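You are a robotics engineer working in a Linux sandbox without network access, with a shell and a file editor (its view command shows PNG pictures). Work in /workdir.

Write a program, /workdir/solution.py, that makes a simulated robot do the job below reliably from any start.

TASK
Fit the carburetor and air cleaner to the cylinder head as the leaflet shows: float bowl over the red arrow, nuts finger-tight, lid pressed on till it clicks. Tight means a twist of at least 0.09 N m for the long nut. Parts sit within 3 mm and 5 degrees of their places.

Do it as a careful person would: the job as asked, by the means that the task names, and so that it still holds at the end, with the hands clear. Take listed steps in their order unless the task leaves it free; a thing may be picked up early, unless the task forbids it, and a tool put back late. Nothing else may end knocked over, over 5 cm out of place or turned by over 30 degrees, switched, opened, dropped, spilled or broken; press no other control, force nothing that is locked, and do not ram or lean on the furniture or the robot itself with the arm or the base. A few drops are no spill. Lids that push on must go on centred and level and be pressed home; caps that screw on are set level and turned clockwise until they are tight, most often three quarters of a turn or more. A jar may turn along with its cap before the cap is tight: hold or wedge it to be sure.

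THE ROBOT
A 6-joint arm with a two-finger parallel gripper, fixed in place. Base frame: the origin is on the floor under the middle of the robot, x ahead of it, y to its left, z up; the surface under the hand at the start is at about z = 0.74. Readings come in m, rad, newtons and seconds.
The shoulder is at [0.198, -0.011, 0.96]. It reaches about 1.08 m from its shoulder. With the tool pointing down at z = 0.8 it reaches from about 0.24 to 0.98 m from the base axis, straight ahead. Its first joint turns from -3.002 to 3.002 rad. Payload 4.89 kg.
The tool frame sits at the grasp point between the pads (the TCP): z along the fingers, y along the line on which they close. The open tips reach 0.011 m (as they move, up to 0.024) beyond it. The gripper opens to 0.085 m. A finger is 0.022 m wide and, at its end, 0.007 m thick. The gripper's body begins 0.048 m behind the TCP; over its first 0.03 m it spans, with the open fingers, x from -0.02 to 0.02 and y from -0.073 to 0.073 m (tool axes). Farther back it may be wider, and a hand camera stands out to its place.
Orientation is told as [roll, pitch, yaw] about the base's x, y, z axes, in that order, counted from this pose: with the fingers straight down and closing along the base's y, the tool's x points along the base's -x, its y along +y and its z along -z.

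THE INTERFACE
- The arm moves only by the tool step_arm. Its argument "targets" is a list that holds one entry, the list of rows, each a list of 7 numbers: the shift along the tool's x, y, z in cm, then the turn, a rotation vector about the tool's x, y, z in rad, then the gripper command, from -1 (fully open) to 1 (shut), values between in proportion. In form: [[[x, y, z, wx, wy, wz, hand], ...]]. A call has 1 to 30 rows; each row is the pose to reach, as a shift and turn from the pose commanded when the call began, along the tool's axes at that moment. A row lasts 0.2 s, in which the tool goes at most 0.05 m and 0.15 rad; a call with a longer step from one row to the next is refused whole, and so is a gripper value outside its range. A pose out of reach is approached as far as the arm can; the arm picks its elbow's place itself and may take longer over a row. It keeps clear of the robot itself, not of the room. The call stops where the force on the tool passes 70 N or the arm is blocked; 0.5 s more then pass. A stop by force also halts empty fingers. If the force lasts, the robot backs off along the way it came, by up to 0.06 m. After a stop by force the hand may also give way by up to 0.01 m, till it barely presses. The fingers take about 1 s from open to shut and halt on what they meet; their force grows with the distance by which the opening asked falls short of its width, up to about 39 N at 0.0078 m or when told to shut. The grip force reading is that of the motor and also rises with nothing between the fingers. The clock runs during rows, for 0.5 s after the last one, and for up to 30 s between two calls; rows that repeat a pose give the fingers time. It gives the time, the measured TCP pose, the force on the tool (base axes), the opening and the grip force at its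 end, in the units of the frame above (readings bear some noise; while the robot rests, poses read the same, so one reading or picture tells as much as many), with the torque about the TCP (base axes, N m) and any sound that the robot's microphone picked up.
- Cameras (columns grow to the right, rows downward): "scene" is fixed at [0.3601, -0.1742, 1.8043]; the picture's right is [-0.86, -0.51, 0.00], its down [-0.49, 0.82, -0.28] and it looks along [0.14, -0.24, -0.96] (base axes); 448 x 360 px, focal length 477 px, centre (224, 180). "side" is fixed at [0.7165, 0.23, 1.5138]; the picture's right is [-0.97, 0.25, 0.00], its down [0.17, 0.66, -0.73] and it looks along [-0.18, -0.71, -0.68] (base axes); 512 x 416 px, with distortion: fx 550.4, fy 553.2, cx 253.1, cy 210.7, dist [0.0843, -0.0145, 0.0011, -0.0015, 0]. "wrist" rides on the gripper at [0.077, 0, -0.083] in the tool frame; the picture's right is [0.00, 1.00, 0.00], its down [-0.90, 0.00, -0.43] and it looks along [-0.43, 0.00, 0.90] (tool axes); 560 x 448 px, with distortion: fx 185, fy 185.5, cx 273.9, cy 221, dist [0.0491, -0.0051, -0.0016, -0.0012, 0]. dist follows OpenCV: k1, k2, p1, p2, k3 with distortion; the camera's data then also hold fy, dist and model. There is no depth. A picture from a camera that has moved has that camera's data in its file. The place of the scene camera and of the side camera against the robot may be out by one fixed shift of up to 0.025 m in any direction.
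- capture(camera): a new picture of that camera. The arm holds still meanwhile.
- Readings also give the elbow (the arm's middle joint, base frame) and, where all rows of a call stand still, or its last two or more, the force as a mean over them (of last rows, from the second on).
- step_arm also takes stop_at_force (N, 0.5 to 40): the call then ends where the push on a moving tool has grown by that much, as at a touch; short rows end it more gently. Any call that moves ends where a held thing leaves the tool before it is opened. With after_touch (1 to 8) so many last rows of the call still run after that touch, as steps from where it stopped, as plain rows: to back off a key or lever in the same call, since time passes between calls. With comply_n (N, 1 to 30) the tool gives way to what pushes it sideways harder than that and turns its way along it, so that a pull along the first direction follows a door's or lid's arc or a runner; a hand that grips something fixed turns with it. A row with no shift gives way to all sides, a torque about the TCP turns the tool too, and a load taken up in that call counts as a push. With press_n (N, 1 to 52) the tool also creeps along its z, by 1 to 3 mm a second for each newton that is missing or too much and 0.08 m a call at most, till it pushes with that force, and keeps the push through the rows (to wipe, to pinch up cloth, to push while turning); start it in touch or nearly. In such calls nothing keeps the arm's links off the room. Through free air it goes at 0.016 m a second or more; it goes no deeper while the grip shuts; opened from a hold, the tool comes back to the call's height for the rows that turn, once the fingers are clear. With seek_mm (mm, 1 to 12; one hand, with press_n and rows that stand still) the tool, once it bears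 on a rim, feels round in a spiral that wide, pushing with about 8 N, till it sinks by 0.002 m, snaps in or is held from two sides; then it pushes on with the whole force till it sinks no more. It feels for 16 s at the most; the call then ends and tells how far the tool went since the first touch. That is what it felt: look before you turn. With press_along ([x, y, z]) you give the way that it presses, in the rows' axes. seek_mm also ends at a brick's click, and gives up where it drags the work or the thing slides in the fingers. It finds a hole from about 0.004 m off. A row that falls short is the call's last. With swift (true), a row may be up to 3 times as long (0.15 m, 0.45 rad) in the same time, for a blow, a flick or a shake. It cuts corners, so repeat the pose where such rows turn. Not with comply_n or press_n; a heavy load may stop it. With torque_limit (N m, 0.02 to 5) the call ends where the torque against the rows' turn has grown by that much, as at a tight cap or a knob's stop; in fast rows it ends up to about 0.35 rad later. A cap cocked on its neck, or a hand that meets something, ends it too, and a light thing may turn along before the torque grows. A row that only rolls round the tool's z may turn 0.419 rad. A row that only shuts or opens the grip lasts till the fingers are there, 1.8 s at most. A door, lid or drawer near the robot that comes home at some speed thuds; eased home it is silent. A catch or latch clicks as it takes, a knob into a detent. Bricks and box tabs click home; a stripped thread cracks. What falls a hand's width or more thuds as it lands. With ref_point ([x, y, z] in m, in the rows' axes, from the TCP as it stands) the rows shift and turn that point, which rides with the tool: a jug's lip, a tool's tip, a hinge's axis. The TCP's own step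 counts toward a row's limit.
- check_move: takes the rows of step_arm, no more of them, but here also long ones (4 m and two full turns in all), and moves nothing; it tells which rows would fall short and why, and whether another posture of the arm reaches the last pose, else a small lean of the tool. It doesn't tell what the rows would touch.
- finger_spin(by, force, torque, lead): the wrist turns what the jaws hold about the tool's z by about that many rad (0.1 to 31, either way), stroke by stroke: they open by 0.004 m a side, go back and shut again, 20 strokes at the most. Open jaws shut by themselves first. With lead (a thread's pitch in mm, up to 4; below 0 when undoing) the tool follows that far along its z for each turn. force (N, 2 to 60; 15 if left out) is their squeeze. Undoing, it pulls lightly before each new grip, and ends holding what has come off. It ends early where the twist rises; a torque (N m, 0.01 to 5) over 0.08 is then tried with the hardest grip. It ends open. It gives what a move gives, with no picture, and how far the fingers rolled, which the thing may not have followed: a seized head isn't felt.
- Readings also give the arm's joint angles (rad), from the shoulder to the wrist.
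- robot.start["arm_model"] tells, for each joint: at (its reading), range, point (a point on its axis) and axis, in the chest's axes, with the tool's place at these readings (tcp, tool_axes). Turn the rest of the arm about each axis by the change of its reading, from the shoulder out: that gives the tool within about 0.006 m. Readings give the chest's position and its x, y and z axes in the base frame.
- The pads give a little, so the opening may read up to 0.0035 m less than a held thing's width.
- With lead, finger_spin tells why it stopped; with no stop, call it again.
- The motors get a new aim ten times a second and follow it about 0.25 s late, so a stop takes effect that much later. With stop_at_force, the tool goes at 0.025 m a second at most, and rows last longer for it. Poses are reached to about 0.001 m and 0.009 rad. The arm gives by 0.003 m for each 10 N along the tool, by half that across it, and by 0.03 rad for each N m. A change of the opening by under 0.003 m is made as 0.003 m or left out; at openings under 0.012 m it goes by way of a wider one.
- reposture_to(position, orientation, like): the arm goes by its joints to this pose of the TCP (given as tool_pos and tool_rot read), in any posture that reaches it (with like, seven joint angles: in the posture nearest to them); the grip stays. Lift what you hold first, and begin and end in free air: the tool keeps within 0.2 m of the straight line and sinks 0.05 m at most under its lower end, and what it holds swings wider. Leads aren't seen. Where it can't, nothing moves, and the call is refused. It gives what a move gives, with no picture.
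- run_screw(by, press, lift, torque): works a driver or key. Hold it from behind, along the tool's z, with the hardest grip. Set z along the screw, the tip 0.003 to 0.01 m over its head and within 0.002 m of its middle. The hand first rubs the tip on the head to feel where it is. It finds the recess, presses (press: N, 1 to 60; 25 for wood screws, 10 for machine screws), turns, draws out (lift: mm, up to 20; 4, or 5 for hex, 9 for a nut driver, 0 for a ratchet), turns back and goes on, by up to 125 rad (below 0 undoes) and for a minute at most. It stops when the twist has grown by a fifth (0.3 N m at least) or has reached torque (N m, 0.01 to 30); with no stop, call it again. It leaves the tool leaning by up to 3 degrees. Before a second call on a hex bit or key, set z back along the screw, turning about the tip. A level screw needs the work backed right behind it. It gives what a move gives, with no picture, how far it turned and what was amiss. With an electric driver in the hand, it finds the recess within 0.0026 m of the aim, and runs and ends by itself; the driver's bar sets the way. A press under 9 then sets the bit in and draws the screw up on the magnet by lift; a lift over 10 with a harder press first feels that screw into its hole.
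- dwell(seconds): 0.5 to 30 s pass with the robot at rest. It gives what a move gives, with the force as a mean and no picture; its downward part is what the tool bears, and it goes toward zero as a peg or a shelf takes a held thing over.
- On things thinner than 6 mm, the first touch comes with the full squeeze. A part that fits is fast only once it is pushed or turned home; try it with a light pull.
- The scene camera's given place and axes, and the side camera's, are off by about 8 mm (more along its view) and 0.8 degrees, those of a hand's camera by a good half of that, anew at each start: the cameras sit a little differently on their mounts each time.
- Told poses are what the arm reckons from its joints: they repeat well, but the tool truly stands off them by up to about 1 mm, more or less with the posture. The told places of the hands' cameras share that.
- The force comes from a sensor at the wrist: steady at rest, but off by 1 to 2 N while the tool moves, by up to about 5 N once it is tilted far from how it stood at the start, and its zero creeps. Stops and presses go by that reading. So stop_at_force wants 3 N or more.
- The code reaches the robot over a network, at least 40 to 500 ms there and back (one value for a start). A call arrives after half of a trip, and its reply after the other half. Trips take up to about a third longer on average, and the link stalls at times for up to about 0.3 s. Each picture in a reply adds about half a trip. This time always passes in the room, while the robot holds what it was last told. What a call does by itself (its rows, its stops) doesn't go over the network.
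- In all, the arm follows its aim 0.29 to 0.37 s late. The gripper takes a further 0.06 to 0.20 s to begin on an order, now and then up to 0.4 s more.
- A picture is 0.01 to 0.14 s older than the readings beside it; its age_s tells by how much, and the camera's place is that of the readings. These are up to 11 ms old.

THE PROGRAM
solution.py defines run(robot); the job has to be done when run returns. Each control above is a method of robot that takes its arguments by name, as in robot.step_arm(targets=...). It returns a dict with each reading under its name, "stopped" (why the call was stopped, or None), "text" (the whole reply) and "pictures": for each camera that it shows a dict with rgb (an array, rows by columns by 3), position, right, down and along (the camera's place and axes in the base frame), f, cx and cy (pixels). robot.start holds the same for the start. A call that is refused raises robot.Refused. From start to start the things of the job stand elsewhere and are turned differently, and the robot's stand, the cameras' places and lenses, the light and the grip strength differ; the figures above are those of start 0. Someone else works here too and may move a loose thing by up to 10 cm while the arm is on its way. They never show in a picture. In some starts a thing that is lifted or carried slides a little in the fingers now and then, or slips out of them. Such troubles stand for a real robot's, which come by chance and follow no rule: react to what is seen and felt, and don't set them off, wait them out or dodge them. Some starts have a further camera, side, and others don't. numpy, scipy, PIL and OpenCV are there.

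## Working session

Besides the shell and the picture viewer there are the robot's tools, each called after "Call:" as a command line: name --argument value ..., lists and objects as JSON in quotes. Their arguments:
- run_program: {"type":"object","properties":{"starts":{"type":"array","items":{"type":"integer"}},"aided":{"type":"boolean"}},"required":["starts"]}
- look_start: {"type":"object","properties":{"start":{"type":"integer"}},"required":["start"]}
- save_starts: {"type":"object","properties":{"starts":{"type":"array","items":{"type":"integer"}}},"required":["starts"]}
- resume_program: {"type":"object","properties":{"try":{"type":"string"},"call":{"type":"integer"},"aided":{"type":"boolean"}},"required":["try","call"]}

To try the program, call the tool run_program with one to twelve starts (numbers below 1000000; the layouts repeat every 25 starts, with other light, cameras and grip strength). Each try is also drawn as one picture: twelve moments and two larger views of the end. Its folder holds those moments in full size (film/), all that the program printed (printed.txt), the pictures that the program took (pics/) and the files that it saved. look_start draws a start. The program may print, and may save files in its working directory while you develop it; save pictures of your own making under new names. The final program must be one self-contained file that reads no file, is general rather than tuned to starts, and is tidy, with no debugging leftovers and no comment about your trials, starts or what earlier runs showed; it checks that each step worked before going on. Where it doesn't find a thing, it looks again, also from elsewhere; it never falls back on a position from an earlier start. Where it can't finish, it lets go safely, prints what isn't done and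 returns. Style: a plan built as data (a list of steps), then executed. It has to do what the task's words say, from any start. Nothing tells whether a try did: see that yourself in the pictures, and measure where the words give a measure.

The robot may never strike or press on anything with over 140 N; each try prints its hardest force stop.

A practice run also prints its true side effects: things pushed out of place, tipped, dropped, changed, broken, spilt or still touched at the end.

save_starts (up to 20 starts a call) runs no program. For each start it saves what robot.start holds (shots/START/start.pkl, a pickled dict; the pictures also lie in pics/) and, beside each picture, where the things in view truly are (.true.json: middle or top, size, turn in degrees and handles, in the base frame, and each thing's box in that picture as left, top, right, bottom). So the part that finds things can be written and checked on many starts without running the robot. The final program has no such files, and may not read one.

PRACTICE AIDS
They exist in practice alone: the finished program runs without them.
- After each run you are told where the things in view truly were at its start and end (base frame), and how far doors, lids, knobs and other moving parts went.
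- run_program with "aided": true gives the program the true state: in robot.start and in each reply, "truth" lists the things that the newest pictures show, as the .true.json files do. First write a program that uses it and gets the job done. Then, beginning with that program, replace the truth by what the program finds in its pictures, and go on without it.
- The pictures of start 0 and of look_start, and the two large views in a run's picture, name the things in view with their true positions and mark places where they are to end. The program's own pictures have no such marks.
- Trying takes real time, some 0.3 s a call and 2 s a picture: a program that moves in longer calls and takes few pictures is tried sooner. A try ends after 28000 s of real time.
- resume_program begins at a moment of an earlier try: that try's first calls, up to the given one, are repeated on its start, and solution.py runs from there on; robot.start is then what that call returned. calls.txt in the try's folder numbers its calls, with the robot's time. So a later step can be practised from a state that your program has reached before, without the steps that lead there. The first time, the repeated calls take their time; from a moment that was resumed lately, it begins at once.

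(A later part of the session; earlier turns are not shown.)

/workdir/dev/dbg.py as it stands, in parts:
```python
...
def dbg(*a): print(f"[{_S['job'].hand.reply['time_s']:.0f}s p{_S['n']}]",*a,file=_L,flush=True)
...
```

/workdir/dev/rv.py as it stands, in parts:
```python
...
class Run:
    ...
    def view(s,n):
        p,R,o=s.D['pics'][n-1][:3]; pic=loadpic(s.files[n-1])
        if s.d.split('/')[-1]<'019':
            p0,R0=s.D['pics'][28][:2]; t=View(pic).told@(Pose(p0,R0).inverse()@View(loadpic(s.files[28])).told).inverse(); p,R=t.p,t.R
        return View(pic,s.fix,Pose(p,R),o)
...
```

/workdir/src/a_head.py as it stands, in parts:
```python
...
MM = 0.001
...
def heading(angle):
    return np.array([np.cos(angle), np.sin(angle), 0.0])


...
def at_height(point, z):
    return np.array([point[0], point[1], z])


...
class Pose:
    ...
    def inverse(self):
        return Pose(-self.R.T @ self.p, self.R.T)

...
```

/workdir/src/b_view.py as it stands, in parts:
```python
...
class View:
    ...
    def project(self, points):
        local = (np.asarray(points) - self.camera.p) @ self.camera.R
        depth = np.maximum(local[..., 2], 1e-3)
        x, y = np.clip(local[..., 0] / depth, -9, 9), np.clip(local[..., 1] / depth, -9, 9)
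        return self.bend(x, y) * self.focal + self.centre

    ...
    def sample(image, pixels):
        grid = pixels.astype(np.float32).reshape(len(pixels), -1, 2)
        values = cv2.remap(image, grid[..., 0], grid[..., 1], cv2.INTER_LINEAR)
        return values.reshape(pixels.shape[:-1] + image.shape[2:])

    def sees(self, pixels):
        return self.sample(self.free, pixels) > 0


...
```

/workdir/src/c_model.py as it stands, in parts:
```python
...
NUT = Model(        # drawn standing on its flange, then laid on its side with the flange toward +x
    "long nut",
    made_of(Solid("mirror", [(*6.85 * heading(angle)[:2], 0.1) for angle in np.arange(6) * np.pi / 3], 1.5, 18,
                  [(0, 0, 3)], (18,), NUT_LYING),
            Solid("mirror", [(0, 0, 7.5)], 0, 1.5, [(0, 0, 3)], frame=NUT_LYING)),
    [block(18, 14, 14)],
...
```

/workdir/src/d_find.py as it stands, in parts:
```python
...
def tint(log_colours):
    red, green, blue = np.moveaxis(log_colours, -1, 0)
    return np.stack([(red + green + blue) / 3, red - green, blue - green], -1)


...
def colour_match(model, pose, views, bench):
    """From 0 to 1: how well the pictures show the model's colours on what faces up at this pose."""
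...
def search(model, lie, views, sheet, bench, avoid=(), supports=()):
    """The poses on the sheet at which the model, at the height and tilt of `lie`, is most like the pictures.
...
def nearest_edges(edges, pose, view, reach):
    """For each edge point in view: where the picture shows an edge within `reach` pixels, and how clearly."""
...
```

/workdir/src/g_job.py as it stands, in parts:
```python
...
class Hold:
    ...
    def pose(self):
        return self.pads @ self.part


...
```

View /workdir/v/a.png

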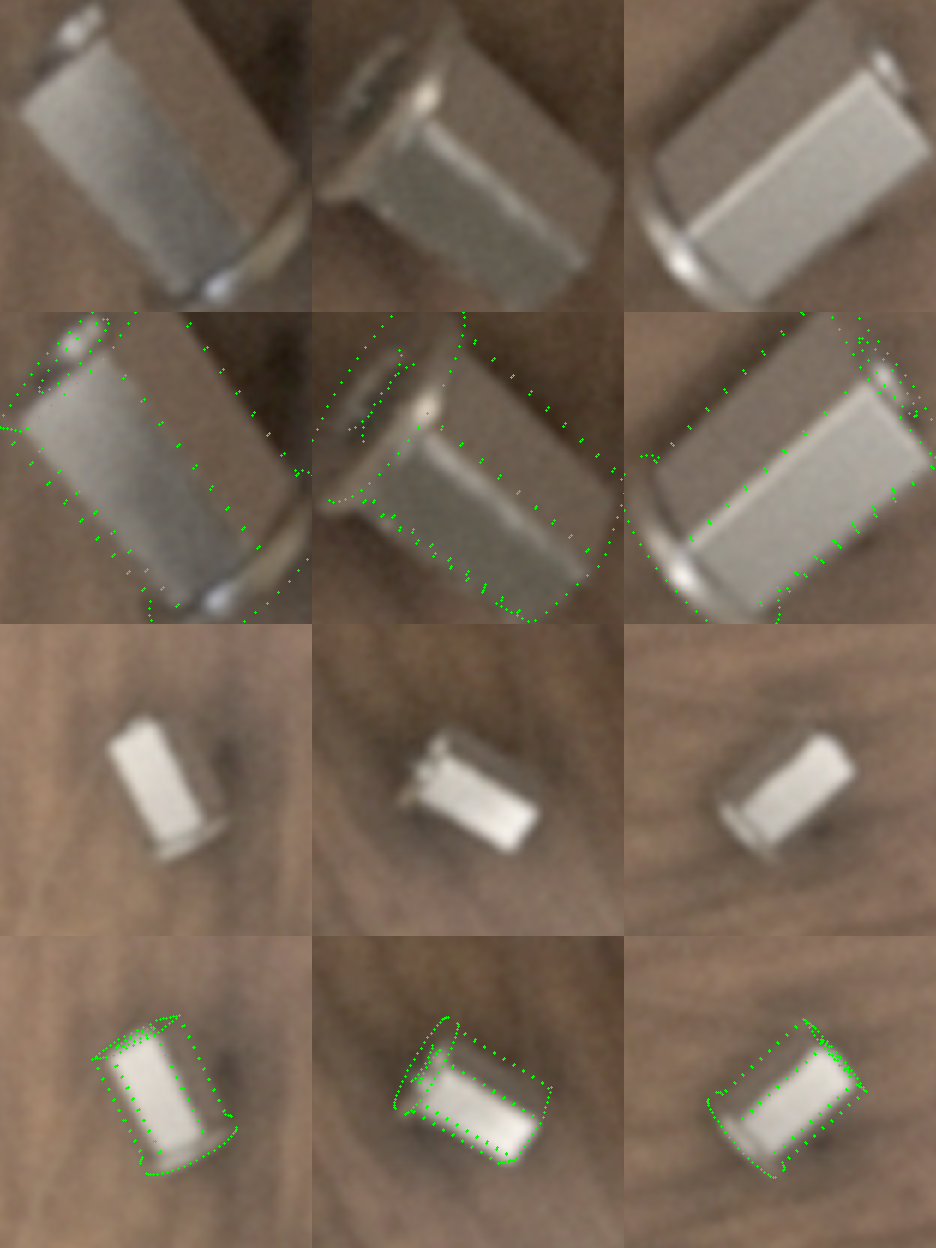

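```bash
cd /workdir && cat > dev/t30.py <<'E'
exec(open('/workdir/dev/rv.py').read())
import re
from multiprocessing import Pool
def shares(pose,V):
    out=[]
    for v in V:
        pts,pix,across,cl=nearest_edges(NUT.edges,pose,v,2.5)
        if len(pts)<5: continue
        e=np.sum((v.project(pose(pts))-pix)*across,1); pm=v.focal[0]*MM/v.camera.inverse()(pose.p)[2]
        out.append((np.mean(cl*(np.abs(e)<.8)),np.mean(cl*(np.abs(e)<max(.8,.7*pm))),pm))
    return np.mean(out,0) if out else np.zeros(3)
def ringf(pose,V,bench,rad):
    c=at_height(pose(NUT.centre),pose(NUT.corners)[:,2].min()); P=np.array([c+heading(a)*q for a in np.arange(36)*np.pi/18 for q in rad]); res=[]
    for v in V:
        px=v.project(P); ok=v.sees(px)
        if ok.sum()<10: continue
        t=(tint(v.sample(v.log,px))-bench)[ok]; d=np.abs(t-np.median(t,0))
        res.append((np.mean(np.all(d<(.35,.06,.06),1)),np.mean(np.all(np.abs(t)<(.6,.12,.12),1))))
    return np.mean(res,0) if res else np.zeros(2)
def one(d):
    r=Run(d); out=[]
    for l in open(d+'/dbg.txt'):
        m=re.search(r'p(\d+)\] spot long nut 3 (FALLEN)? ?\((.*?)\) \[(.*?)\] (\S+) w.*TRUE \((.*?)\)',l)
        if not m: continue
        n=int(m[1]); pose=Pose(np.array(m[3].split(),float)*MM,Rotation.from_euler('xyz',np.array(m[4].split(),float),degrees=True).as_matrix()); T=np.array(m[6].split(),float)*MM
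        if np.linalg.norm(pose.p)<.1: continue
        V=[r.view(k) for k in range(n-2,n+1)]; err=np.linalg.norm(pose(NUT.centre)-T)
        if .006<err<.02: continue
        s=shares(pose,V)
        out.append((d[-12:],n,err<=.006,bool(m[2]),float(m[5]),*s,colour_match(NUT,pose,V,r.bench),*ringf(pose,V,r.bench,(.019,.023)),pose.p))
    return out
with Pool(2) as p: R=sum(p.map(one,sorted(glob.glob('/workdir/runs/05[0-5]*')),1),[])
pickle.dump(R,open('/workdir/v/nuts.pkl','wb'))
for close in (1,0):
  for tr in (1,0):
    A=np.array([x[4:11] for x in R if x[2]==tr and (x[7]>1.35)==close]); print('close' if close else 'wide','TRUE' if tr else 'false',len(A))
    for q in ((0,5,25,50) if tr else (50,75,95,100)): print('   ',q,np.percentile(np.c_[A,A[:,0]*A[:,5],A[:,2]*np.sqrt(A[:,4])*A[:,5]],q,axis=0).round(2))
print('like share share_mm px/mm colour even benchlike like*even mm*even')
E
python3 dev/t30.py
```

```text
close TRUE 104
    0 [0.32 0.33 0.54 1.35 0.65 0.53 0.5  0.23 0.28]
    5 [0.4  0.38 0.56 1.44 0.83 0.67 0.7  0.35 0.46]
    25 [0.49 0.48 0.65 1.79 0.93 0.81 0.82 0.41 0.52]
    50 [0.57 0.56 0.72 2.12 0.96 0.87 0.9  0.48 0.58]
close false 82
    50 [0.34 0.35 0.39 1.47 0.86 0.58 0.8  0.18 0.19]
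    75 [0.41 0.43 0.47 1.71 0.92 0.66 0.89 0.23 0.26]
    95 [0.49 0.5  0.59 2.08 0.98 0.91 0.97 0.33 0.37]
    100 [0.55 0.55 0.62 2.78 1.   1.   1.   0.35 0.39]
wide TRUE 25
    0 [0.48 0.47 0.47 0.94 0.88 0.52 0.44 0.31 0.31]
    5 [0.5  0.49 0.49 1.02 0.9  0.64 0.77 0.38 0.39]
    25 [0.61 0.6  0.6  1.09 0.94 0.86 0.92 0.52 0.5 ]
    50 [0.62 0.62 0.62 1.11 0.94 0.91 0.97 0.58 0.55]
wide false 165
    50 [0.38 0.39 0.4  1.1  0.89 0.57 0.74 0.22 0.22]
    75 [0.47 0.48 0.48 1.16 0.99 0.74 0.9  0.3  0.3 ]
    95 [0.55 0.58 0.59 1.34 1.   1.   1.   0.37 0.38]
    100 [0.76 0.74 0.74 1.35 1.   1.   1.   0.48 0.47]
like share share_mm px/mm colour even benchlike like*even mm*even
```

```bash
cd /workdir && wc -l src/*.py && cat src/a_head.py src/b_view.py
```

```text
  134 src/a_head.py
  165 src/b_view.py
  336 src/c_model.py
  289 src/d_find.py
  153 src/e_arm.py
  148 src/f_plan.py
  685 src/g_job.py
 1910 total
"""Fits the carburetor and air cleaner to the cylinder head, in the order of the leaflet.

The hand camera is calibrated on the grain of the bench.  Edge models of the parts are then
found in its pictures.  PLAN lists the steps; each one looks at its part just before taking it,
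measures it in the fingers, fits it, and checks the result.

Lengths are in metres, except in the part models, which are drawn in millimetres.  The frame of
a part has its origin in the middle of its underside, x along the two studs and the red arrow
toward -y.
"""
from contextlib import suppress
from dataclasses import dataclass, replace
from functools import cache
from itertools import product

import cv2
import numpy as np
from scipy.optimize import least_squares
from scipy.spatial.transform import Rotation

MM = 0.001
BENCH_Z = 0.74
UP = np.array([0.0, 0.0, 1.0])
DOWN_AXES = np.diag([-1.0, 1.0, -1.0])      # the tool's axes at orientation [0, 0, 0]
CAMERA_IN_TOOL = np.array([0.0768, 0.0, -0.083])


class Trouble(Exception):
    """A move or a check did not work."""


class NoWay(Trouble):
    """A move was not begun, for want of room."""


class Lost(Trouble):
    """Trying again in the same way is not likely to help."""


# ---------------------------------------------------------------- geometry

def turn(vector):
    return Rotation.from_rotvec(vector).as_matrix()


def turn_z(angle):
    return turn(UP * angle)


def turn_of(matrix):
    return Rotation.from_matrix(matrix).as_rotvec()


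def heading(angle):
    return np.array([np.cos(angle), np.sin(angle), 0.0])


def bearing(vector):
    return float(np.arctan2(vector[1], vector[0]))


def wrap(angle, period=2 * np.pi):
    return (angle + period / 2) % period - period / 2


def unit(vectors):
    return vectors / np.maximum(np.linalg.norm(vectors, axis=-1, keepdims=True), 1e-12)


def at_height(point, z):
    return np.array([point[0], point[1], z])


def tool_axes(yaw, lean=0.0):
    """Fingers down, then leaned so that they point along the heading `yaw`, away from the camera."""
    return turn_z(yaw) @ turn([0.0, -lean, 0.0]) @ DOWN_AXES


@dataclass
class Pose:
    p: np.ndarray
    R: np.ndarray

    @staticmethod
    def flat(point, yaw):
        return Pose(np.array(point, float), turn_z(yaw))

    def __call__(self, points):
        return np.asarray(points) @ self.R.T + self.p

    def __matmul__(self, other):
        return Pose(self(other.p), self.R @ other.R)

    def inverse(self):
        return Pose(-self.R.T @ self.p, self.R.T)

    def shifted(self, by):
        return Pose(self.p + by, self.R)

    def gap_to(self, other):
        """The distance and the angle between two poses."""
        return np.linalg.norm(other.p - self.p), np.linalg.norm(turn_of(self.R.T @ other.R))

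    def near(self, other, distance, angle):
        return bool(np.all(np.array(self.gap_to(other)) < (distance, angle)))

    @property
    def yaw(self):
        return bearing(self.R[:, 0])

    @property
    def tilt(self):
        return float(np.arccos(np.clip(self.R[2, 2], -1, 1)))


def gap(things, points):
    """For each point, its distance from the nearest of these things; below zero within one."""
    return np.min([thing.distance(points) for thing in things], 0)


ORIGIN = Pose.flat((0, 0, 0), 0)
HALF_TURN = Pose.flat((0, 0, 0), np.pi)


def lean_of(tool):
    return float(np.arccos(np.clip(-tool.R[2, 2], -1, 1)))


def tip_reach(opening):
    """How far the fingertips stand out beyond the TCP."""
    return float(np.interp(opening, [0.015, 0.03, 0.045, 0.06, 0.072, 0.085],
                           [0.0243, 0.0237, 0.0221, 0.0191, 0.0159, 0.0113]))


# ---------------------------------------------------------------- pictures

def hand_blocks(opening):
    """Corners of convex blocks that cover what the hand camera sees of the hand (tool frame)."""
    tip, pad = tip_reach(opening) / MM, opening / 2 / MM
    sections = [[(11, pad, pad + 7.5, tip), (11, pad, pad + 14, tip - 38)],
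                [(18, pad + 1, pad + 12, tip - 42), (19.5, 6, 22, -62)],
                [(14, pad + 6, pad + 24, tip - 44), (12, 45, 72, -75)],
                [(18, 0, 30, -50), (38, 0, 42, -85)]]
    for side in (-1, 1):
        for block in sections:
            yield MM * np.array([(x, side * y, z) for half, inner, outer, z in block
                                 for x in (-half, half) for y in (inner, outer)])


def told_place(picture):
    left, _, right = np.linalg.svd(np.column_stack([picture[key] for key in ("right", "down", "along")]))
    return Pose(np.array(picture["position"], float), left @ right)


class View:
    """A picture with its camera.  `fix` is the camera's true offset from its told place."""

    def __init__(self, picture, fix=np.zeros(6), tool=None, opening=0.085):
        self.rgb = np.asarray(picture["rgb"])
        self.log = np.log(self.rgb.astype(np.float32) + 12)
        self.soft = cv2.GaussianBlur(np.sqrt(self.rgb.astype(np.float32) + 12) / 8, (0, 0), 0.6)
        self.told = told_place(picture)
        self.focal = np.array([picture["f"], picture.get("fy", picture["f"])])
        self.centre = np.array([picture["cx"], picture["cy"]]) - 0.5
        self.lens = np.array(picture.get("dist", np.zeros(5)), float)
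        self.tool, self.opening = tool, opening
        self.correct(fix)

    def correct(self, fix):
        self.camera = self.told @ Pose(fix[:3], turn(fix[3:6]))
        self.free = np.zeros(self.rgb.shape[:2], np.uint8)
        self.free[3:-3, 3:-3] = 1
        if self.tool is not None:
            for block in hand_blocks(self.opening):
                share = np.linspace(0, 1, 8)[:, None, None, None]
                edges = (block[:, None] * share + block[None] * (1 - share)).reshape(-1, 3)
                hull = cv2.convexHull(np.round(self.project(self.tool(edges))).astype(np.int32))
                cv2.fillConvexPoly(self.free, hull, 0)
            self.free = cv2.erode(self.free, np.ones((5, 5)))

    def bend(self, x, y):
        k1, k2, p1, p2, k3 = self.lens
        r2 = np.minimum(x * x + y * y, 5)
        gain = 1 + r2 * (k1 + r2 * (k2 + r2 * k3))
        return np.stack([x * gain + 2 * p1 * x * y + p2 * (r2 + 2 * x * x),
                         y * gain + p1 * (r2 + 2 * y * y) + 2 * p2 * x * y], -1)

    def project(self, points):
        local = (np.asarray(points) - self.camera.p) @ self.camera.R
        depth = np.maximum(local[..., 2], 1e-3)
        x, y = np.clip(local[..., 0] / depth, -9, 9), np.clip(local[..., 1] / depth, -9, 9)
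        return self.bend(x, y) * self.focal + self.centre

    def rays(self, pixels):
        target = (np.asarray(pixels, float) - self.centre) / self.focal
        guess = target.copy()
        for _ in range(12):
            guess += target - self.bend(guess[..., 0], guess[..., 1])
        return np.concatenate([guess, np.ones_like(guess[..., :1])], -1)

    @staticmethod
    def sample(image, pixels):
        grid = pixels.astype(np.float32).reshape(len(pixels), -1, 2)
        values = cv2.remap(image, grid[..., 0], grid[..., 1], cv2.INTER_LINEAR)
        return values.reshape(pixels.shape[:-1] + image.shape[2:])

    def sees(self, pixels):
        return self.sample(self.free, pixels) > 0


class Sheet:
    """A level grid of points, on which pictures are laid out as if seen from straight above."""

    def __init__(self, middle, half_x, half_y, step, yaw=0.0):
        self.frame, self.step = Pose.flat(at_height(middle, 0), yaw), step
        self.half = np.array([round(half_x / step), round(half_y / step)])
        self.cells = np.stack(np.meshgrid(*[np.arange(2 * n + 1) for n in self.half]), -1)

    def point(self, cells, z):
        flat = (np.asarray(cells) - self.half) * self.step
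        return self.frame(np.concatenate([flat, np.full_like(flat[..., :1], z)], -1))

    def cell(self, points):
        cells = np.round(self.frame.inverse()(points)[..., :2] / self.step).astype(np.int32) + self.half
        return np.clip(cells, 0, 2 * self.half)

    def lay(self, view, z):
        """The picture's log colours on the plane at height z, and how sharply each cell is seen."""
        points = self.point(self.cells, z)
        pixels = view.project(points)
        seen = cv2.erode(view.sees(pixels).astype(np.uint8), np.ones((5, 5)))
        drop = max(view.camera.p[2] - z, 0.0)
        sharpness = view.focal[0] * MM * drop / np.sum((points - view.camera.p) ** 2, -1)
        return view.sample(view.log, pixels), (seen * sharpness).astype(np.float32)


class Region:
    """A part of the bench, marked on a sheet."""

    def __init__(self, sheet, marks):
        inward, outward = (cv2.distanceTransform(np.uint8(mask), cv2.DIST_L2, 5) for mask in (marks, ~marks))
        self.sheet, self.gaps = sheet, (outward - inward) * sheet.step

    def distance(self, points):
        cells = self.sheet.cell(points)
        return self.gaps[cells[..., 1], cells[..., 0]]


def grain_matches(views, sheet, z, levels):
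    """Points of the bench's grain followed from each picture into each other one."""
    laid = []
    for view in views:
        colours, sharpness = sheet.lay(view, z)
        grey = colours.mean(-1)
        grain = cv2.GaussianBlur(grey, (0, 0), 1.0) - cv2.GaussianBlur(grey, (0, 0), 6.0)
        usable = cv2.erode((sharpness > 0.25).astype(np.uint8), np.ones((25, 25)))
        laid.append((np.clip(128 + 600 * grain, 0, 255).astype(np.uint8), usable))
    for i, (first, mask_i) in enumerate(laid):
        for j, (second, mask_j) in enumerate(laid[:i]):
            start = cv2.goodFeaturesToTrack(first, 120, 0.002, 20, mask=mask_i & mask_j, blockSize=9)
            if start is None:
                continue
            track = dict(winSize=(25, 25), maxLevel=levels)
            end, there, misfit = cv2.calcOpticalFlowPyrLK(first, second, start, None, **track)
            back, home, _ = cv2.calcOpticalFlowPyrLK(second, first, end, None, **track)
            good = ((there & home > 0) & (misfit < 14) & (np.linalg.norm(back - start, axis=2) < 0.5)).ravel()
            if good.sum() > 3:
                rays = [views[k].camera.inverse()(sheet.point(cells[good, 0], z))
                        for k, cells in ((i, start), (j, end))]
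                yield views[i], rays[0], views[j], rays[1]
                yield views[j], rays[1], views[i], rays[0]


def calibrate(views, middle):
    """The hand camera's offset and the bench's height that make all pictures of the bench agree."""
    sheet = Sheet(middle, 0.24, 0.24, 0.001)
    state = np.r_[np.zeros(6), BENCH_Z]
    for levels, scales in ((3, (3.0, 1.0, 0.3)), (0, (0.3,)), (0, (0.2,))):
        matches = list(grain_matches(views, sheet, state[6], levels))
        if sum(len(match[1]) for match in matches) < 200:
            raise Trouble("the hand camera could not be calibrated")

        def misfit(x):
            offset = Pose(x[:3], turn(x[3:6]))
            errors = [x[:3] / 0.02, x[3:6] / 0.05, [(x[6] - BENCH_Z) / 0.01]]
            for one, rays, other, seen in matches:
                camera = one.told @ offset
                rays = rays @ camera.R.T
                local = (other.told @ offset).inverse()(camera.p + rays * (x[6] - camera.p[2]) / rays[:, 2:])
                errors.append(((local / local[:, 2:] - seen / seen[:, 2:])[:, :2] * other.focal).ravel())
            return np.concatenate(errors)

        for scale in scales:
            state = least_squares(misfit, state, loss="cauchy", f_scale=scale, x_scale=MM).x
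        for view in views:
            view.correct(state[:6])
    return state[:6], state[6]
```

```bash
cd /workdir && cat src/c_model.py
```

```text
# ---------------------------------------------------------------- edge models

class Edges:
    """Points on the edges of a thing, each with its direction and the normal of its wall.

    half: the point lies in the middle of a thin plate, whose faces are this far off.
    girth: the point lies on the axis of a rod, whose outline is this far to the side.
    solids: the pieces that can hide the points.
    """

    def __init__(self, rows, solids=()):
        self.rows, self.solids = rows, solids
        self.point, self.along, self.normal, self.half = (rows[:, i:i + 3] for i in (0, 3, 6, 9))
        self.girth = rows[:, 12:]

    @staticmethod
    def of(point, along, normal=0.0, thickness=0.0, girth=0.0):
        rows = np.zeros((len(point), 13))
        rows[:, :3], rows[:, 3:6], rows[:, 6:9] = point * MM, along, normal
        rows[:, 11], rows[:, 12] = thickness * MM / 2, girth * MM
        return Edges(rows)

    def __add__(self, other):
        return Edges(np.vstack([self.rows, other.rows]), self.solids + other.solids)

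    def at(self, pose):
        turned = [vectors @ pose.R.T for vectors in (self.along, self.normal, self.half)]
        return Edges(np.hstack([pose(self.point), *turned, self.girth]), self.solids)

    def narrowed(self, share):
        return Edges(self.rows * np.r_[1, share, np.ones(11)])

    def above(self, z):
        return Edges(self.rows[self.point[:, 2] > z * MM], self.solids)

    def hidden(self, points, toward, depth=0.0004):
        return sum((solid.hides(points, toward, depth) for solid in self.solids), np.zeros(len(points))) > 0

    def seen_from(self, eye):
        """Points, directions and outward normals of the edges that show from `eye`."""
        toward = unit(eye - self.point)
        beside = unit(np.cross(self.along, toward)) * np.sign(self.girth)
        points = self.point + beside * np.abs(self.girth)
        to_face = self.half * np.sign(np.sum(self.half * toward, 1, keepdims=True))
        shows = ~self.hidden(points + to_face, toward)
        points = points - to_face * np.sign(np.sum(self.normal * toward, 1, keepdims=True))
        return points[shows], self.along[shows], (self.normal + beside)[shows]


def ring(discs, count):
    """Points round some discs (x, y, radius), and the bearings of their normals; the first one comes twice."""
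    angles = np.linspace(0, 2 * np.pi, count + 1)
    rays, discs = np.column_stack([np.cos(angles), np.sin(angles)]), np.array(discs, float)
    outermost = discs[np.argmax(rays @ discs[:, :2].T + discs[:, 2], 1)]
    points = outermost[:, :2] + rays * outermost[:, 2:]
    return np.vstack([points[:-1], points[:1]]), angles


def outline(discs, z, thickness=0.0, hole=False):
    """The level outline round some discs, or of a hole of that shape."""
    points, angles = ring(discs, 360)
    run = np.r_[0, np.cumsum(np.linalg.norm(np.diff(points, axis=0), axis=1))]
    marks = np.linspace(0, run[-1], 4 * round(run[-1] / np.clip(run[-1] / 110, 1, 4) / 4), endpoint=False)
    x, y, angle = (np.interp(marks, run, values) for values in (*points.T, angles))
    normal = np.column_stack([np.cos(angle), np.sin(angle), 0 * x]) * (-1 if hole else 1)
    return Edges.of(np.column_stack([x, y, 0 * x + z]), np.cross(UP, normal), normal, thickness)


def rod(x, y, radius, low, high):
    axis = np.linspace([x, y, low], [x, y, high], round((high - low) / 1.6) + 1)
    return Edges.of(axis, UP, girth=radius) + Edges.of(axis, UP, girth=-radius)


def corners(length, width, radius, y=0.0):
    return [(i * (length / 2 - radius), y + j * (width / 2 - radius), radius) for i in (-1, 1) for j in (-1, 1)]


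@dataclass
class Patch:
    """Points on a surface of one colour."""
    colour: str
    points: np.ndarray
    normals: np.ndarray


def patch(colour, z, *places):
    return Patch(colour, MM * np.array([(x, y, z) for x, y in places]), np.tile(UP, (len(places), 1)))


class Solid:
    """A convex piece of a part: the outline round some discs, drawn up from `low` to `high` in `frame`.

    holes: discs that go right through.  rims: the heights at which its outline shows as an edge.
    """

    def __init__(self, colour, discs, low, high, holes=(), rims=None, frame=ORIGIN):
        points = ring(discs, 24)[0]
        walls = unit(np.diff(points, axis=0)) @ [[0, -1, 0], [1, 0, 0]]
        corner = np.array([(x, y, z) for z in (low, high) for x, y in points[:-1]])
        self.corners = frame(MM * corner)
        self.normals = np.vstack([walls, UP, -UP]) @ frame.R.T
        self.limits = (self.corners @ self.normals.T).max(0)

        thin = high - low <= 4
        levels = [((low + high) / 2, high - low)] if thin else [(z, 0) for z in ((low, high) if rims is None else rims)]
        edges = [outline(shape, z, thickness, shape is not discs)
                 for z, thickness in levels for shape in [discs] + [[hole] for hole in holes]]
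        edges += [rod(*disc, low + 1.5, high - 1.5) for disc in discs if high - low > 9]
        self.edges = sum(edges, Edges(np.zeros((0, 13)), (self,))).at(frame)

        grid = np.array(list(product(*np.linspace(points.min(0), points.max(0), 11).T)))
        inside = np.all(grid @ walls[:, :2].T < np.sum(points[:-1] * walls[:, :2], 1) - 1.5, 1)
        for x, y, radius in holes:
            inside &= np.hypot(*(grid - (x, y)).T) > radius + 1.5
        side = outline(discs, 0)
        spots = [(x, y, z, *normal) for x, y in grid[inside] for z, normal in ((low, -UP), (high, UP))]
        spots += [(x, y, z, *normal) for (x, y, _), normal in zip(side.point[::2] / MM, side.normal[::2])
                  for z in np.linspace(low, high, 5)[1:-1] if high - low > 9]
        self.patch = Patch(colour, frame(MM * np.array(spots)[:, :3]), np.array(spots)[:, 3:] @ frame.R.T)

    def distance(self, points):
        return (points @ self.normals.T - self.limits).max(-1)

    def hides(self, points, toward, depth):
        """Whether the rays from the points pass through the piece by more than `depth`."""
        rate = toward @ self.normals.T
        reach = (self.limits - depth - points @ self.normals.T) / np.where(rate == 0, 1e-12, rate)
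        return np.maximum(np.where(rate < 0, reach, 0).max(-1), 0) < np.where(rate >= 0, reach, np.inf).min(-1)


@dataclass
class Block:
    """A box that the hand must keep out of."""
    pose: Pose
    half: np.ndarray

    def at(self, pose):
        return Block(pose @ self.pose, self.half)

    def distance(self, points):
        beyond = np.abs((points - self.pose.p) @ self.pose.R) - self.half
        return np.linalg.norm(np.maximum(beyond, 0), axis=-1) + np.minimum(beyond.max(-1), 0)

    def points(self):
        return self.pose(self.half * np.array(list(product((-1, 0, 1), repeat=3))))


def block(length, width, height, x=0.0, y=0.0, z=0.0, lean=0.0):
    foot = Pose(MM * np.array([x, y, z]), turn([-lean, 0, 0]))
    return Block(foot @ Pose.flat(UP * height * MM / 2, 0), MM * np.array([length, width, height]) / 2)


@dataclass
class Pinch:
    """A way to hold a part that lies right side up: the line on which the fingers close, and where they touch."""
    across: float               # degrees from the part's x
    width: float
    touch: tuple
    floor: float                # the fingers reach down to this height
    cost: float = 0.0           # how much less sure it is than the best one
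    fits: bool = True           # else it only serves to bring the part to a better place
    skims: bool = False         # the fingertips must bear on what the part lies on
    steepest: float = 60.0      # degrees: the hand leans between -60 and this


@dataclass(eq=False)
class Model:
    name: str
    edges: Edges
    bulk: list                  # blocks that hold it
    pinches: list = ()
    handles: list = ()          # (axis, width, middle): where it can be gripped however it lies
    tumbles: list = ()          # (roll, pitch) in degrees: how else it may lie after a fall
    alikes: list = ()           # other poses in which it looks nearly the same
    patches: list = ()
    symmetric: bool = True      # the same after half a turn
    rest: float = 0.0           # height of its underside over the bench at the start
    squeeze: float = 0.004      # how far under its width the fingers are told to go
    soft: bool = False          # it squashes between them
    like: float = 0.25          # from close by, a likeness above this counts as found
    like_fallen: float = 0.25   # the same where it may lie in any way
    like_sure: float = 0.39     # a likeness above this ends a search at once

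    def __post_init__(self):
        self.patches = self.patches or [solid.patch for solid in self.edges.solids]
        self.points = np.vstack([piece.points() for piece in self.bulk])
        self.corners = np.vstack([solid.corners for solid in self.edges.solids] or [self.points])
        self.centre = self.bulk[0].pose.p

    def resting(self, axes):
        """Its pose, so turned, on a level surface and over its origin."""
        return Pose(-at_height(axes @ self.centre, (self.corners @ axes[2]).min()), axes)

    def lies(self, props=()):
        """How it may lie after a fall: on one of its sides, or propped up at these angles."""
        sides = [turn(np.radians([0, pitch, 0])) @ turn(np.radians([roll, 0, 0])) for roll, pitch in ((0, 0), *self.tumbles)]
        ways = [heading(angle) for angle in np.arange(4 if self.symmetric else 8) * np.pi / 4]
        propped = [turn(way * angle) @ side for side in sides if abs(side[2, 2]) > 0.999 for angle in props for way in ways]
        return [self.resting(axes) for axes in sides + propped]


def made_of(*solids):
    return sum((solid.edges for solid in solids[1:]), solids[0].edges)


# Colours as (brightness, red over green, blue over green), in logs against the bench's own colour:
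# the middle of the range and its half width.
COLOURS = {
    "blue": ((0.2, -0.56, 0.5), (0.9, 0.3, 0.3)),
    "red": ((0.05, 0.58, -0.02), (0.8, 0.3, 0.2)),
    "brass": ((0.3, -0.04, -0.38), (1.0, 0.15, 0.22)),
    "brown": ((-0.2, 0.22, -0.1), (0.9, 0.22, 0.24)),
    "metal": ((0.4, -0.17, 0.12), (0.9, 0.11, 0.14)),
    "mirror": ((0.5, -0.12, 0.08), (1.1, 0.18, 0.2)),
    "grey": ((0.05, -0.18, 0.17), (0.65, 0.1, 0.1)),
    "black": ((-0.7, -0.15, 0.15), (0.8, 0.1, 0.11)),
    "orange": ((0.1, 0.47, -0.54), (0.7, 0.25, 0.3)),
    "yellow": ((0.3, -0.05, -0.65), (0.7, 0.14, 0.3)),
    "beige": ((0.4, -0.08, -0.08), (0.6, 0.1, 0.13)),
    "paper": ((0.8, -0.13, 0.05), (0.5, 0.1, 0.15)),
}

X, Y, Z = np.eye(3)
STUD_X = 21.5
STUD_TIP_Z = 152.0
SHOULDER_Z = 134.0              # below this the studs are thicker
PORT_Z = 64.0
HOLES = [(0, 0, 10), (STUD_X, 0, 3.6), (-STUD_X, 0, 3.6)]
BOWL = Pose(MM * 26 * UP, turn([np.pi / 2, 0, 0]))
INLET = Pose(MM * np.array([0, -20, 34]), turn([0, np.pi / 2, 0]))
NUT_LYING = Pose(MM * np.array([9, 0, 7.0]), turn([0, -np.radians(93), 0]) @ turn_z(np.pi / 2))
NUT_ON_HEAD = Pose(MM * 18 * UP, turn([np.pi, 0, 0]))


def diamond(margin=0.0):
    return [(0, 0, 16.9 + margin), (STUD_X, 0, 7.9 + margin), (-STUD_X, 0, 7.9 + margin)]


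def side_pinches(width, z, floor):
    return [Pinch(90, width, (x, 0, z), floor, 0.01 * abs(x)) for x in (0, -20, 20, -38, 38)]


def side_handles(width, z):
    return [(Y, width, (x, 0, z)) for x in (0, -38, 38)]


def flat_part(name, colour, thickness, margin):
    """A plate from the gasket stand.  On a bare top, the rounded fingertips only get a thin one with their corners."""
    length, width = 58.8 + 2 * margin, 33.8 + 2 * margin
    off_top = Pinch(90, width - 2, (0, 0, thickness - 1.2), 0, 1.0, False, True, 60 if thickness > 3 else -50)
    return Model(
        name, made_of(Solid(colour, diamond(margin), 0, thickness, HOLES)), [block(length, width, thickness)],
        [Pinch(0, length, (0, 0, thickness / 2), thickness - 7), off_top],
        [(X, length, (0, 0, thickness - 2)), (Y, width - 2, (0, 0, thickness - 2))], rest=0.014,
        like=0.42, like_fallen=0.42, like_sure=0.56)


def hollow_part(name, colour, length, width, radius, height, wall, floor):
    """A box with rounded corners that is open underneath."""
    inner_rim = outline(corners(length - 2 * wall, width - 2 * wall, radius - wall), 0, hole=True)
    return Model(
        name, made_of(Solid(colour, corners(length, width, radius), 0, height)) + inner_rim,
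        [block(length, width, height)], side_pinches(width, (floor + height) / 2 + 2, floor),
        side_handles(width, height / 2) + [(Z, height, (0, y * (width / 2 - 2), height / 2)) for y in (-1, 1)],
        [(90, 0), (180, 0), (0, 90)])


PORT_GASKET = flat_part("port gasket", "blue", 1.5, 1.3)
CARB_GASKET = flat_part("carburetor gasket", "red", 1.5, 1.3)
SPACER = flat_part("spacer plate", "brass", 4.0, 0.0)
INSULATOR = Model(
    "insulator block",
    made_of(Solid("brown", diamond(), 0, 14, HOLES), Solid("brown", corners(60, 28, 5.5, y=27), 0, 3)),
    [block(58.8, 33.8, 14), block(60, 28, 3, y=27)],
    [Pinch(0, 58.8, (0, 0, 11), 3.5)] + [Pinch(across, 33.8, (0, 0, 11), 4.5, 0.3) for across in (66, 90, 114)],
    [(X, 58.8, (0, 0, 7)), (X, 60, (0, 30, 1.5))] + [(Z, 14, (x, 0, 7)) for x in (-18, 18)],
    [(90, 0), (-80, 0), (160, 0), (180, 0), (-160, 0), (0, 90), (0, -90)],
    [HALF_TURN, Pose(MM * 14 * UP, turn(Y * np.pi))], symmetric=False)
CARBURETOR = Model(
    "carburetor",
    made_of(Solid("metal", diamond(), 47, 52, HOLES), Solid("metal", diamond(), 0, 5, HOLES),
            Solid("metal", [(0, 0, 14), (STUD_X, 0, 7.4), (-STUD_X, 0, 7.4)], 5, 47, rims=()),
            Solid("brass", [(0, 0, 21.2)], 22.5, 39, frame=BOWL),
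            Solid("brass", [(0, 0, 15)], 39, 45, rims=(45,), frame=BOWL),
            Solid("metal", [(0, 0, 4.8)], 45, 48.7, rims=(48.7,), frame=BOWL),
            Solid("brass", [(0, 0, 2.4)], 20, 34.5, rims=(34.5,), frame=INLET),
            Solid("metal", [(0, -10, 4)], -26, -14, rims=(), frame=BOWL)),
    [block(58.8, 44, 52, y=5), block(46, 32, 48, y=-33)],
    [Pinch(0, 58.8, (0, 0, 48), 36), Pinch(0, 42.4, (0, -35, 26), 17, fits=False)],
    [(X, 58.8, (0, 0, z)) for z in (10, 26, 42)] + [(Z, 52, (x, 0, 26)) for x in (-20, 20)]
    + [(heading(angle)[[0, 2, 1]], 42.4, (0, -31, 26)) for angle in np.arange(6) * np.pi / 6],
    [(roll, pitch) for roll, pitch in product(range(-88, 45, 22), range(-60, 61, 30)) if roll or pitch] + [(0, 90)],
    [BOWL @ Pose.flat((0, 0, 0), angle) @ BOWL.inverse() for angle in np.arange(1, 12) * np.pi / 6],
    symmetric=False, squeeze=0.008)
BASE = Model(
    "air cleaner base",
    made_of(Solid("grey", corners(124, 60, 14), 0, 4, HOLES))
    + outline(corners(116.5, 52.3, 11.2), 12) + outline(corners(111.5, 47.3, 8.8), 12, hole=True),
    [block(124, 60, 4)] + [piece for i in (-1, 1) for piece in (block(116, 3, 12, y=25 * i), block(3, 52, 12, x=57 * i))],
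    side_pinches(52.3, 11, 5.6), side_handles(60, 1) + side_handles(52.3, 10), [(180, 0), (80, 0)])
FILTER = hollow_part("pleated filter", "orange", 109.5, 45.4, 9.5, 28, 7, 12)
FOAM = Model(
    "foam pad", made_of(Solid("yellow", corners(108, 44, 9.5), 0, 9)), [block(108, 44, 9)],
    side_pinches(44, 7.3, 1.6), side_handles(44, 6), [(90, 0)], squeeze=0.011, soft=True)
LID = hollow_part("air cleaner lid", "black", 124.3, 60, 14.5, 43, 2.5, 20)
NUT = Model(        # drawn standing on its flange, then laid on its side with the flange toward +x
    "long nut",
    made_of(Solid("mirror", [(*6.85 * heading(angle)[:2], 0.1) for angle in np.arange(6) * np.pi / 3], 1.5, 18,
                  [(0, 0, 3)], (18,), NUT_LYING),
            Solid("mirror", [(0, 0, 7.5)], 0, 1.5, [(0, 0, 3)], frame=NUT_LYING)),
    [block(18, 14, 14)],
    [Pinch(90, 13.8, (-4, 0, 6.5), 1.3), Pinch(0, 18.2, (0, 0, 6.5), 1.3, fits=False)]
    + [Pinch(across, 15, (0, 0, 6.5), 1.3, 0.3, fits=False) for across in (75, 105)],
    [(turn(X * angle) @ Y, 14, (x, 0, 7)) for angle in np.arange(6) * np.pi / 6 for x in (0, -5)]
    + [(heading(angle), 18.5, (0, 0, 7)) for angle in np.arange(-2, 3) * np.pi / 6],
    [(0, 93), (0, -87)],
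    [Pose.flat((x * MM, y * MM, 0), yaw) for x, y, yaw in product((0, -3, 3), (0, -3, 3, -6, 6), (0, np.pi))][1:],
    symmetric=False, squeeze=0.008, like=0.37, like_fallen=0.46, like_sure=0.53)
HEAD = Model(
    "cylinder head",
    sum([outline([(x, y, 4)], 18.5) for x in (-67.2, 67.2) for y in (-64.8, 57)]
        + [rod(x, 0, 2.8, PORT_Z + 6, STUD_TIP_Z - 3) + outline([(x, 0, 2.6)], STUD_TIP_Z) for x in (-STUD_X, STUD_X)]
        + [outline([(0, -73.3, 0.1), (-18.7, -46.3, 0.1), (18.7, -46.3, 0.1)], 18), outline(HOLES[:1], PORT_Z, hole=True)],
        outline(corners(155.5, 143.4, 0.5, y=-4.4), 18)),
    [block(156, 144, 18, y=-4), block(68, 82, PORT_Z, y=6), block(24, 52, 58, x=-44, y=7), block(44, 18, 56, x=54, y=12)]
    + [block(6, 6, STUD_TIP_Z, x=x) for x in (-STUD_X, STUD_X)],
    patches=[patch("red", 18, (0, -60), (-6, -53), (6, -53)),
             patch("beige", 18, (-40, -62), (40, -62), (-55, -45), (55, -45), (-55, 60), (55, 60))], symmetric=False)
LEAFLET = Model(
    "leaflet", Edges.of(np.linspace([-210, 0, 0], [210, 0, 0], 105), X, -Y),
    [block(424, 20, 300, y=8, lean=0.47), block(424, 70, 265, y=160), block(424, 600, 10, y=300),
     block(3000, 1000, 1000, y=660)],       # the last block is the wall behind it
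    patches=[patch("paper", 2 * y, *[(x, y) for x in (-195, -120, 0, 30, 195)]) for y in (5, 20)], symmetric=False)
STAND = block(36, 66, 12.8, z=-14)
BENCH = block(4000, 4000, 50, z=-50)
```

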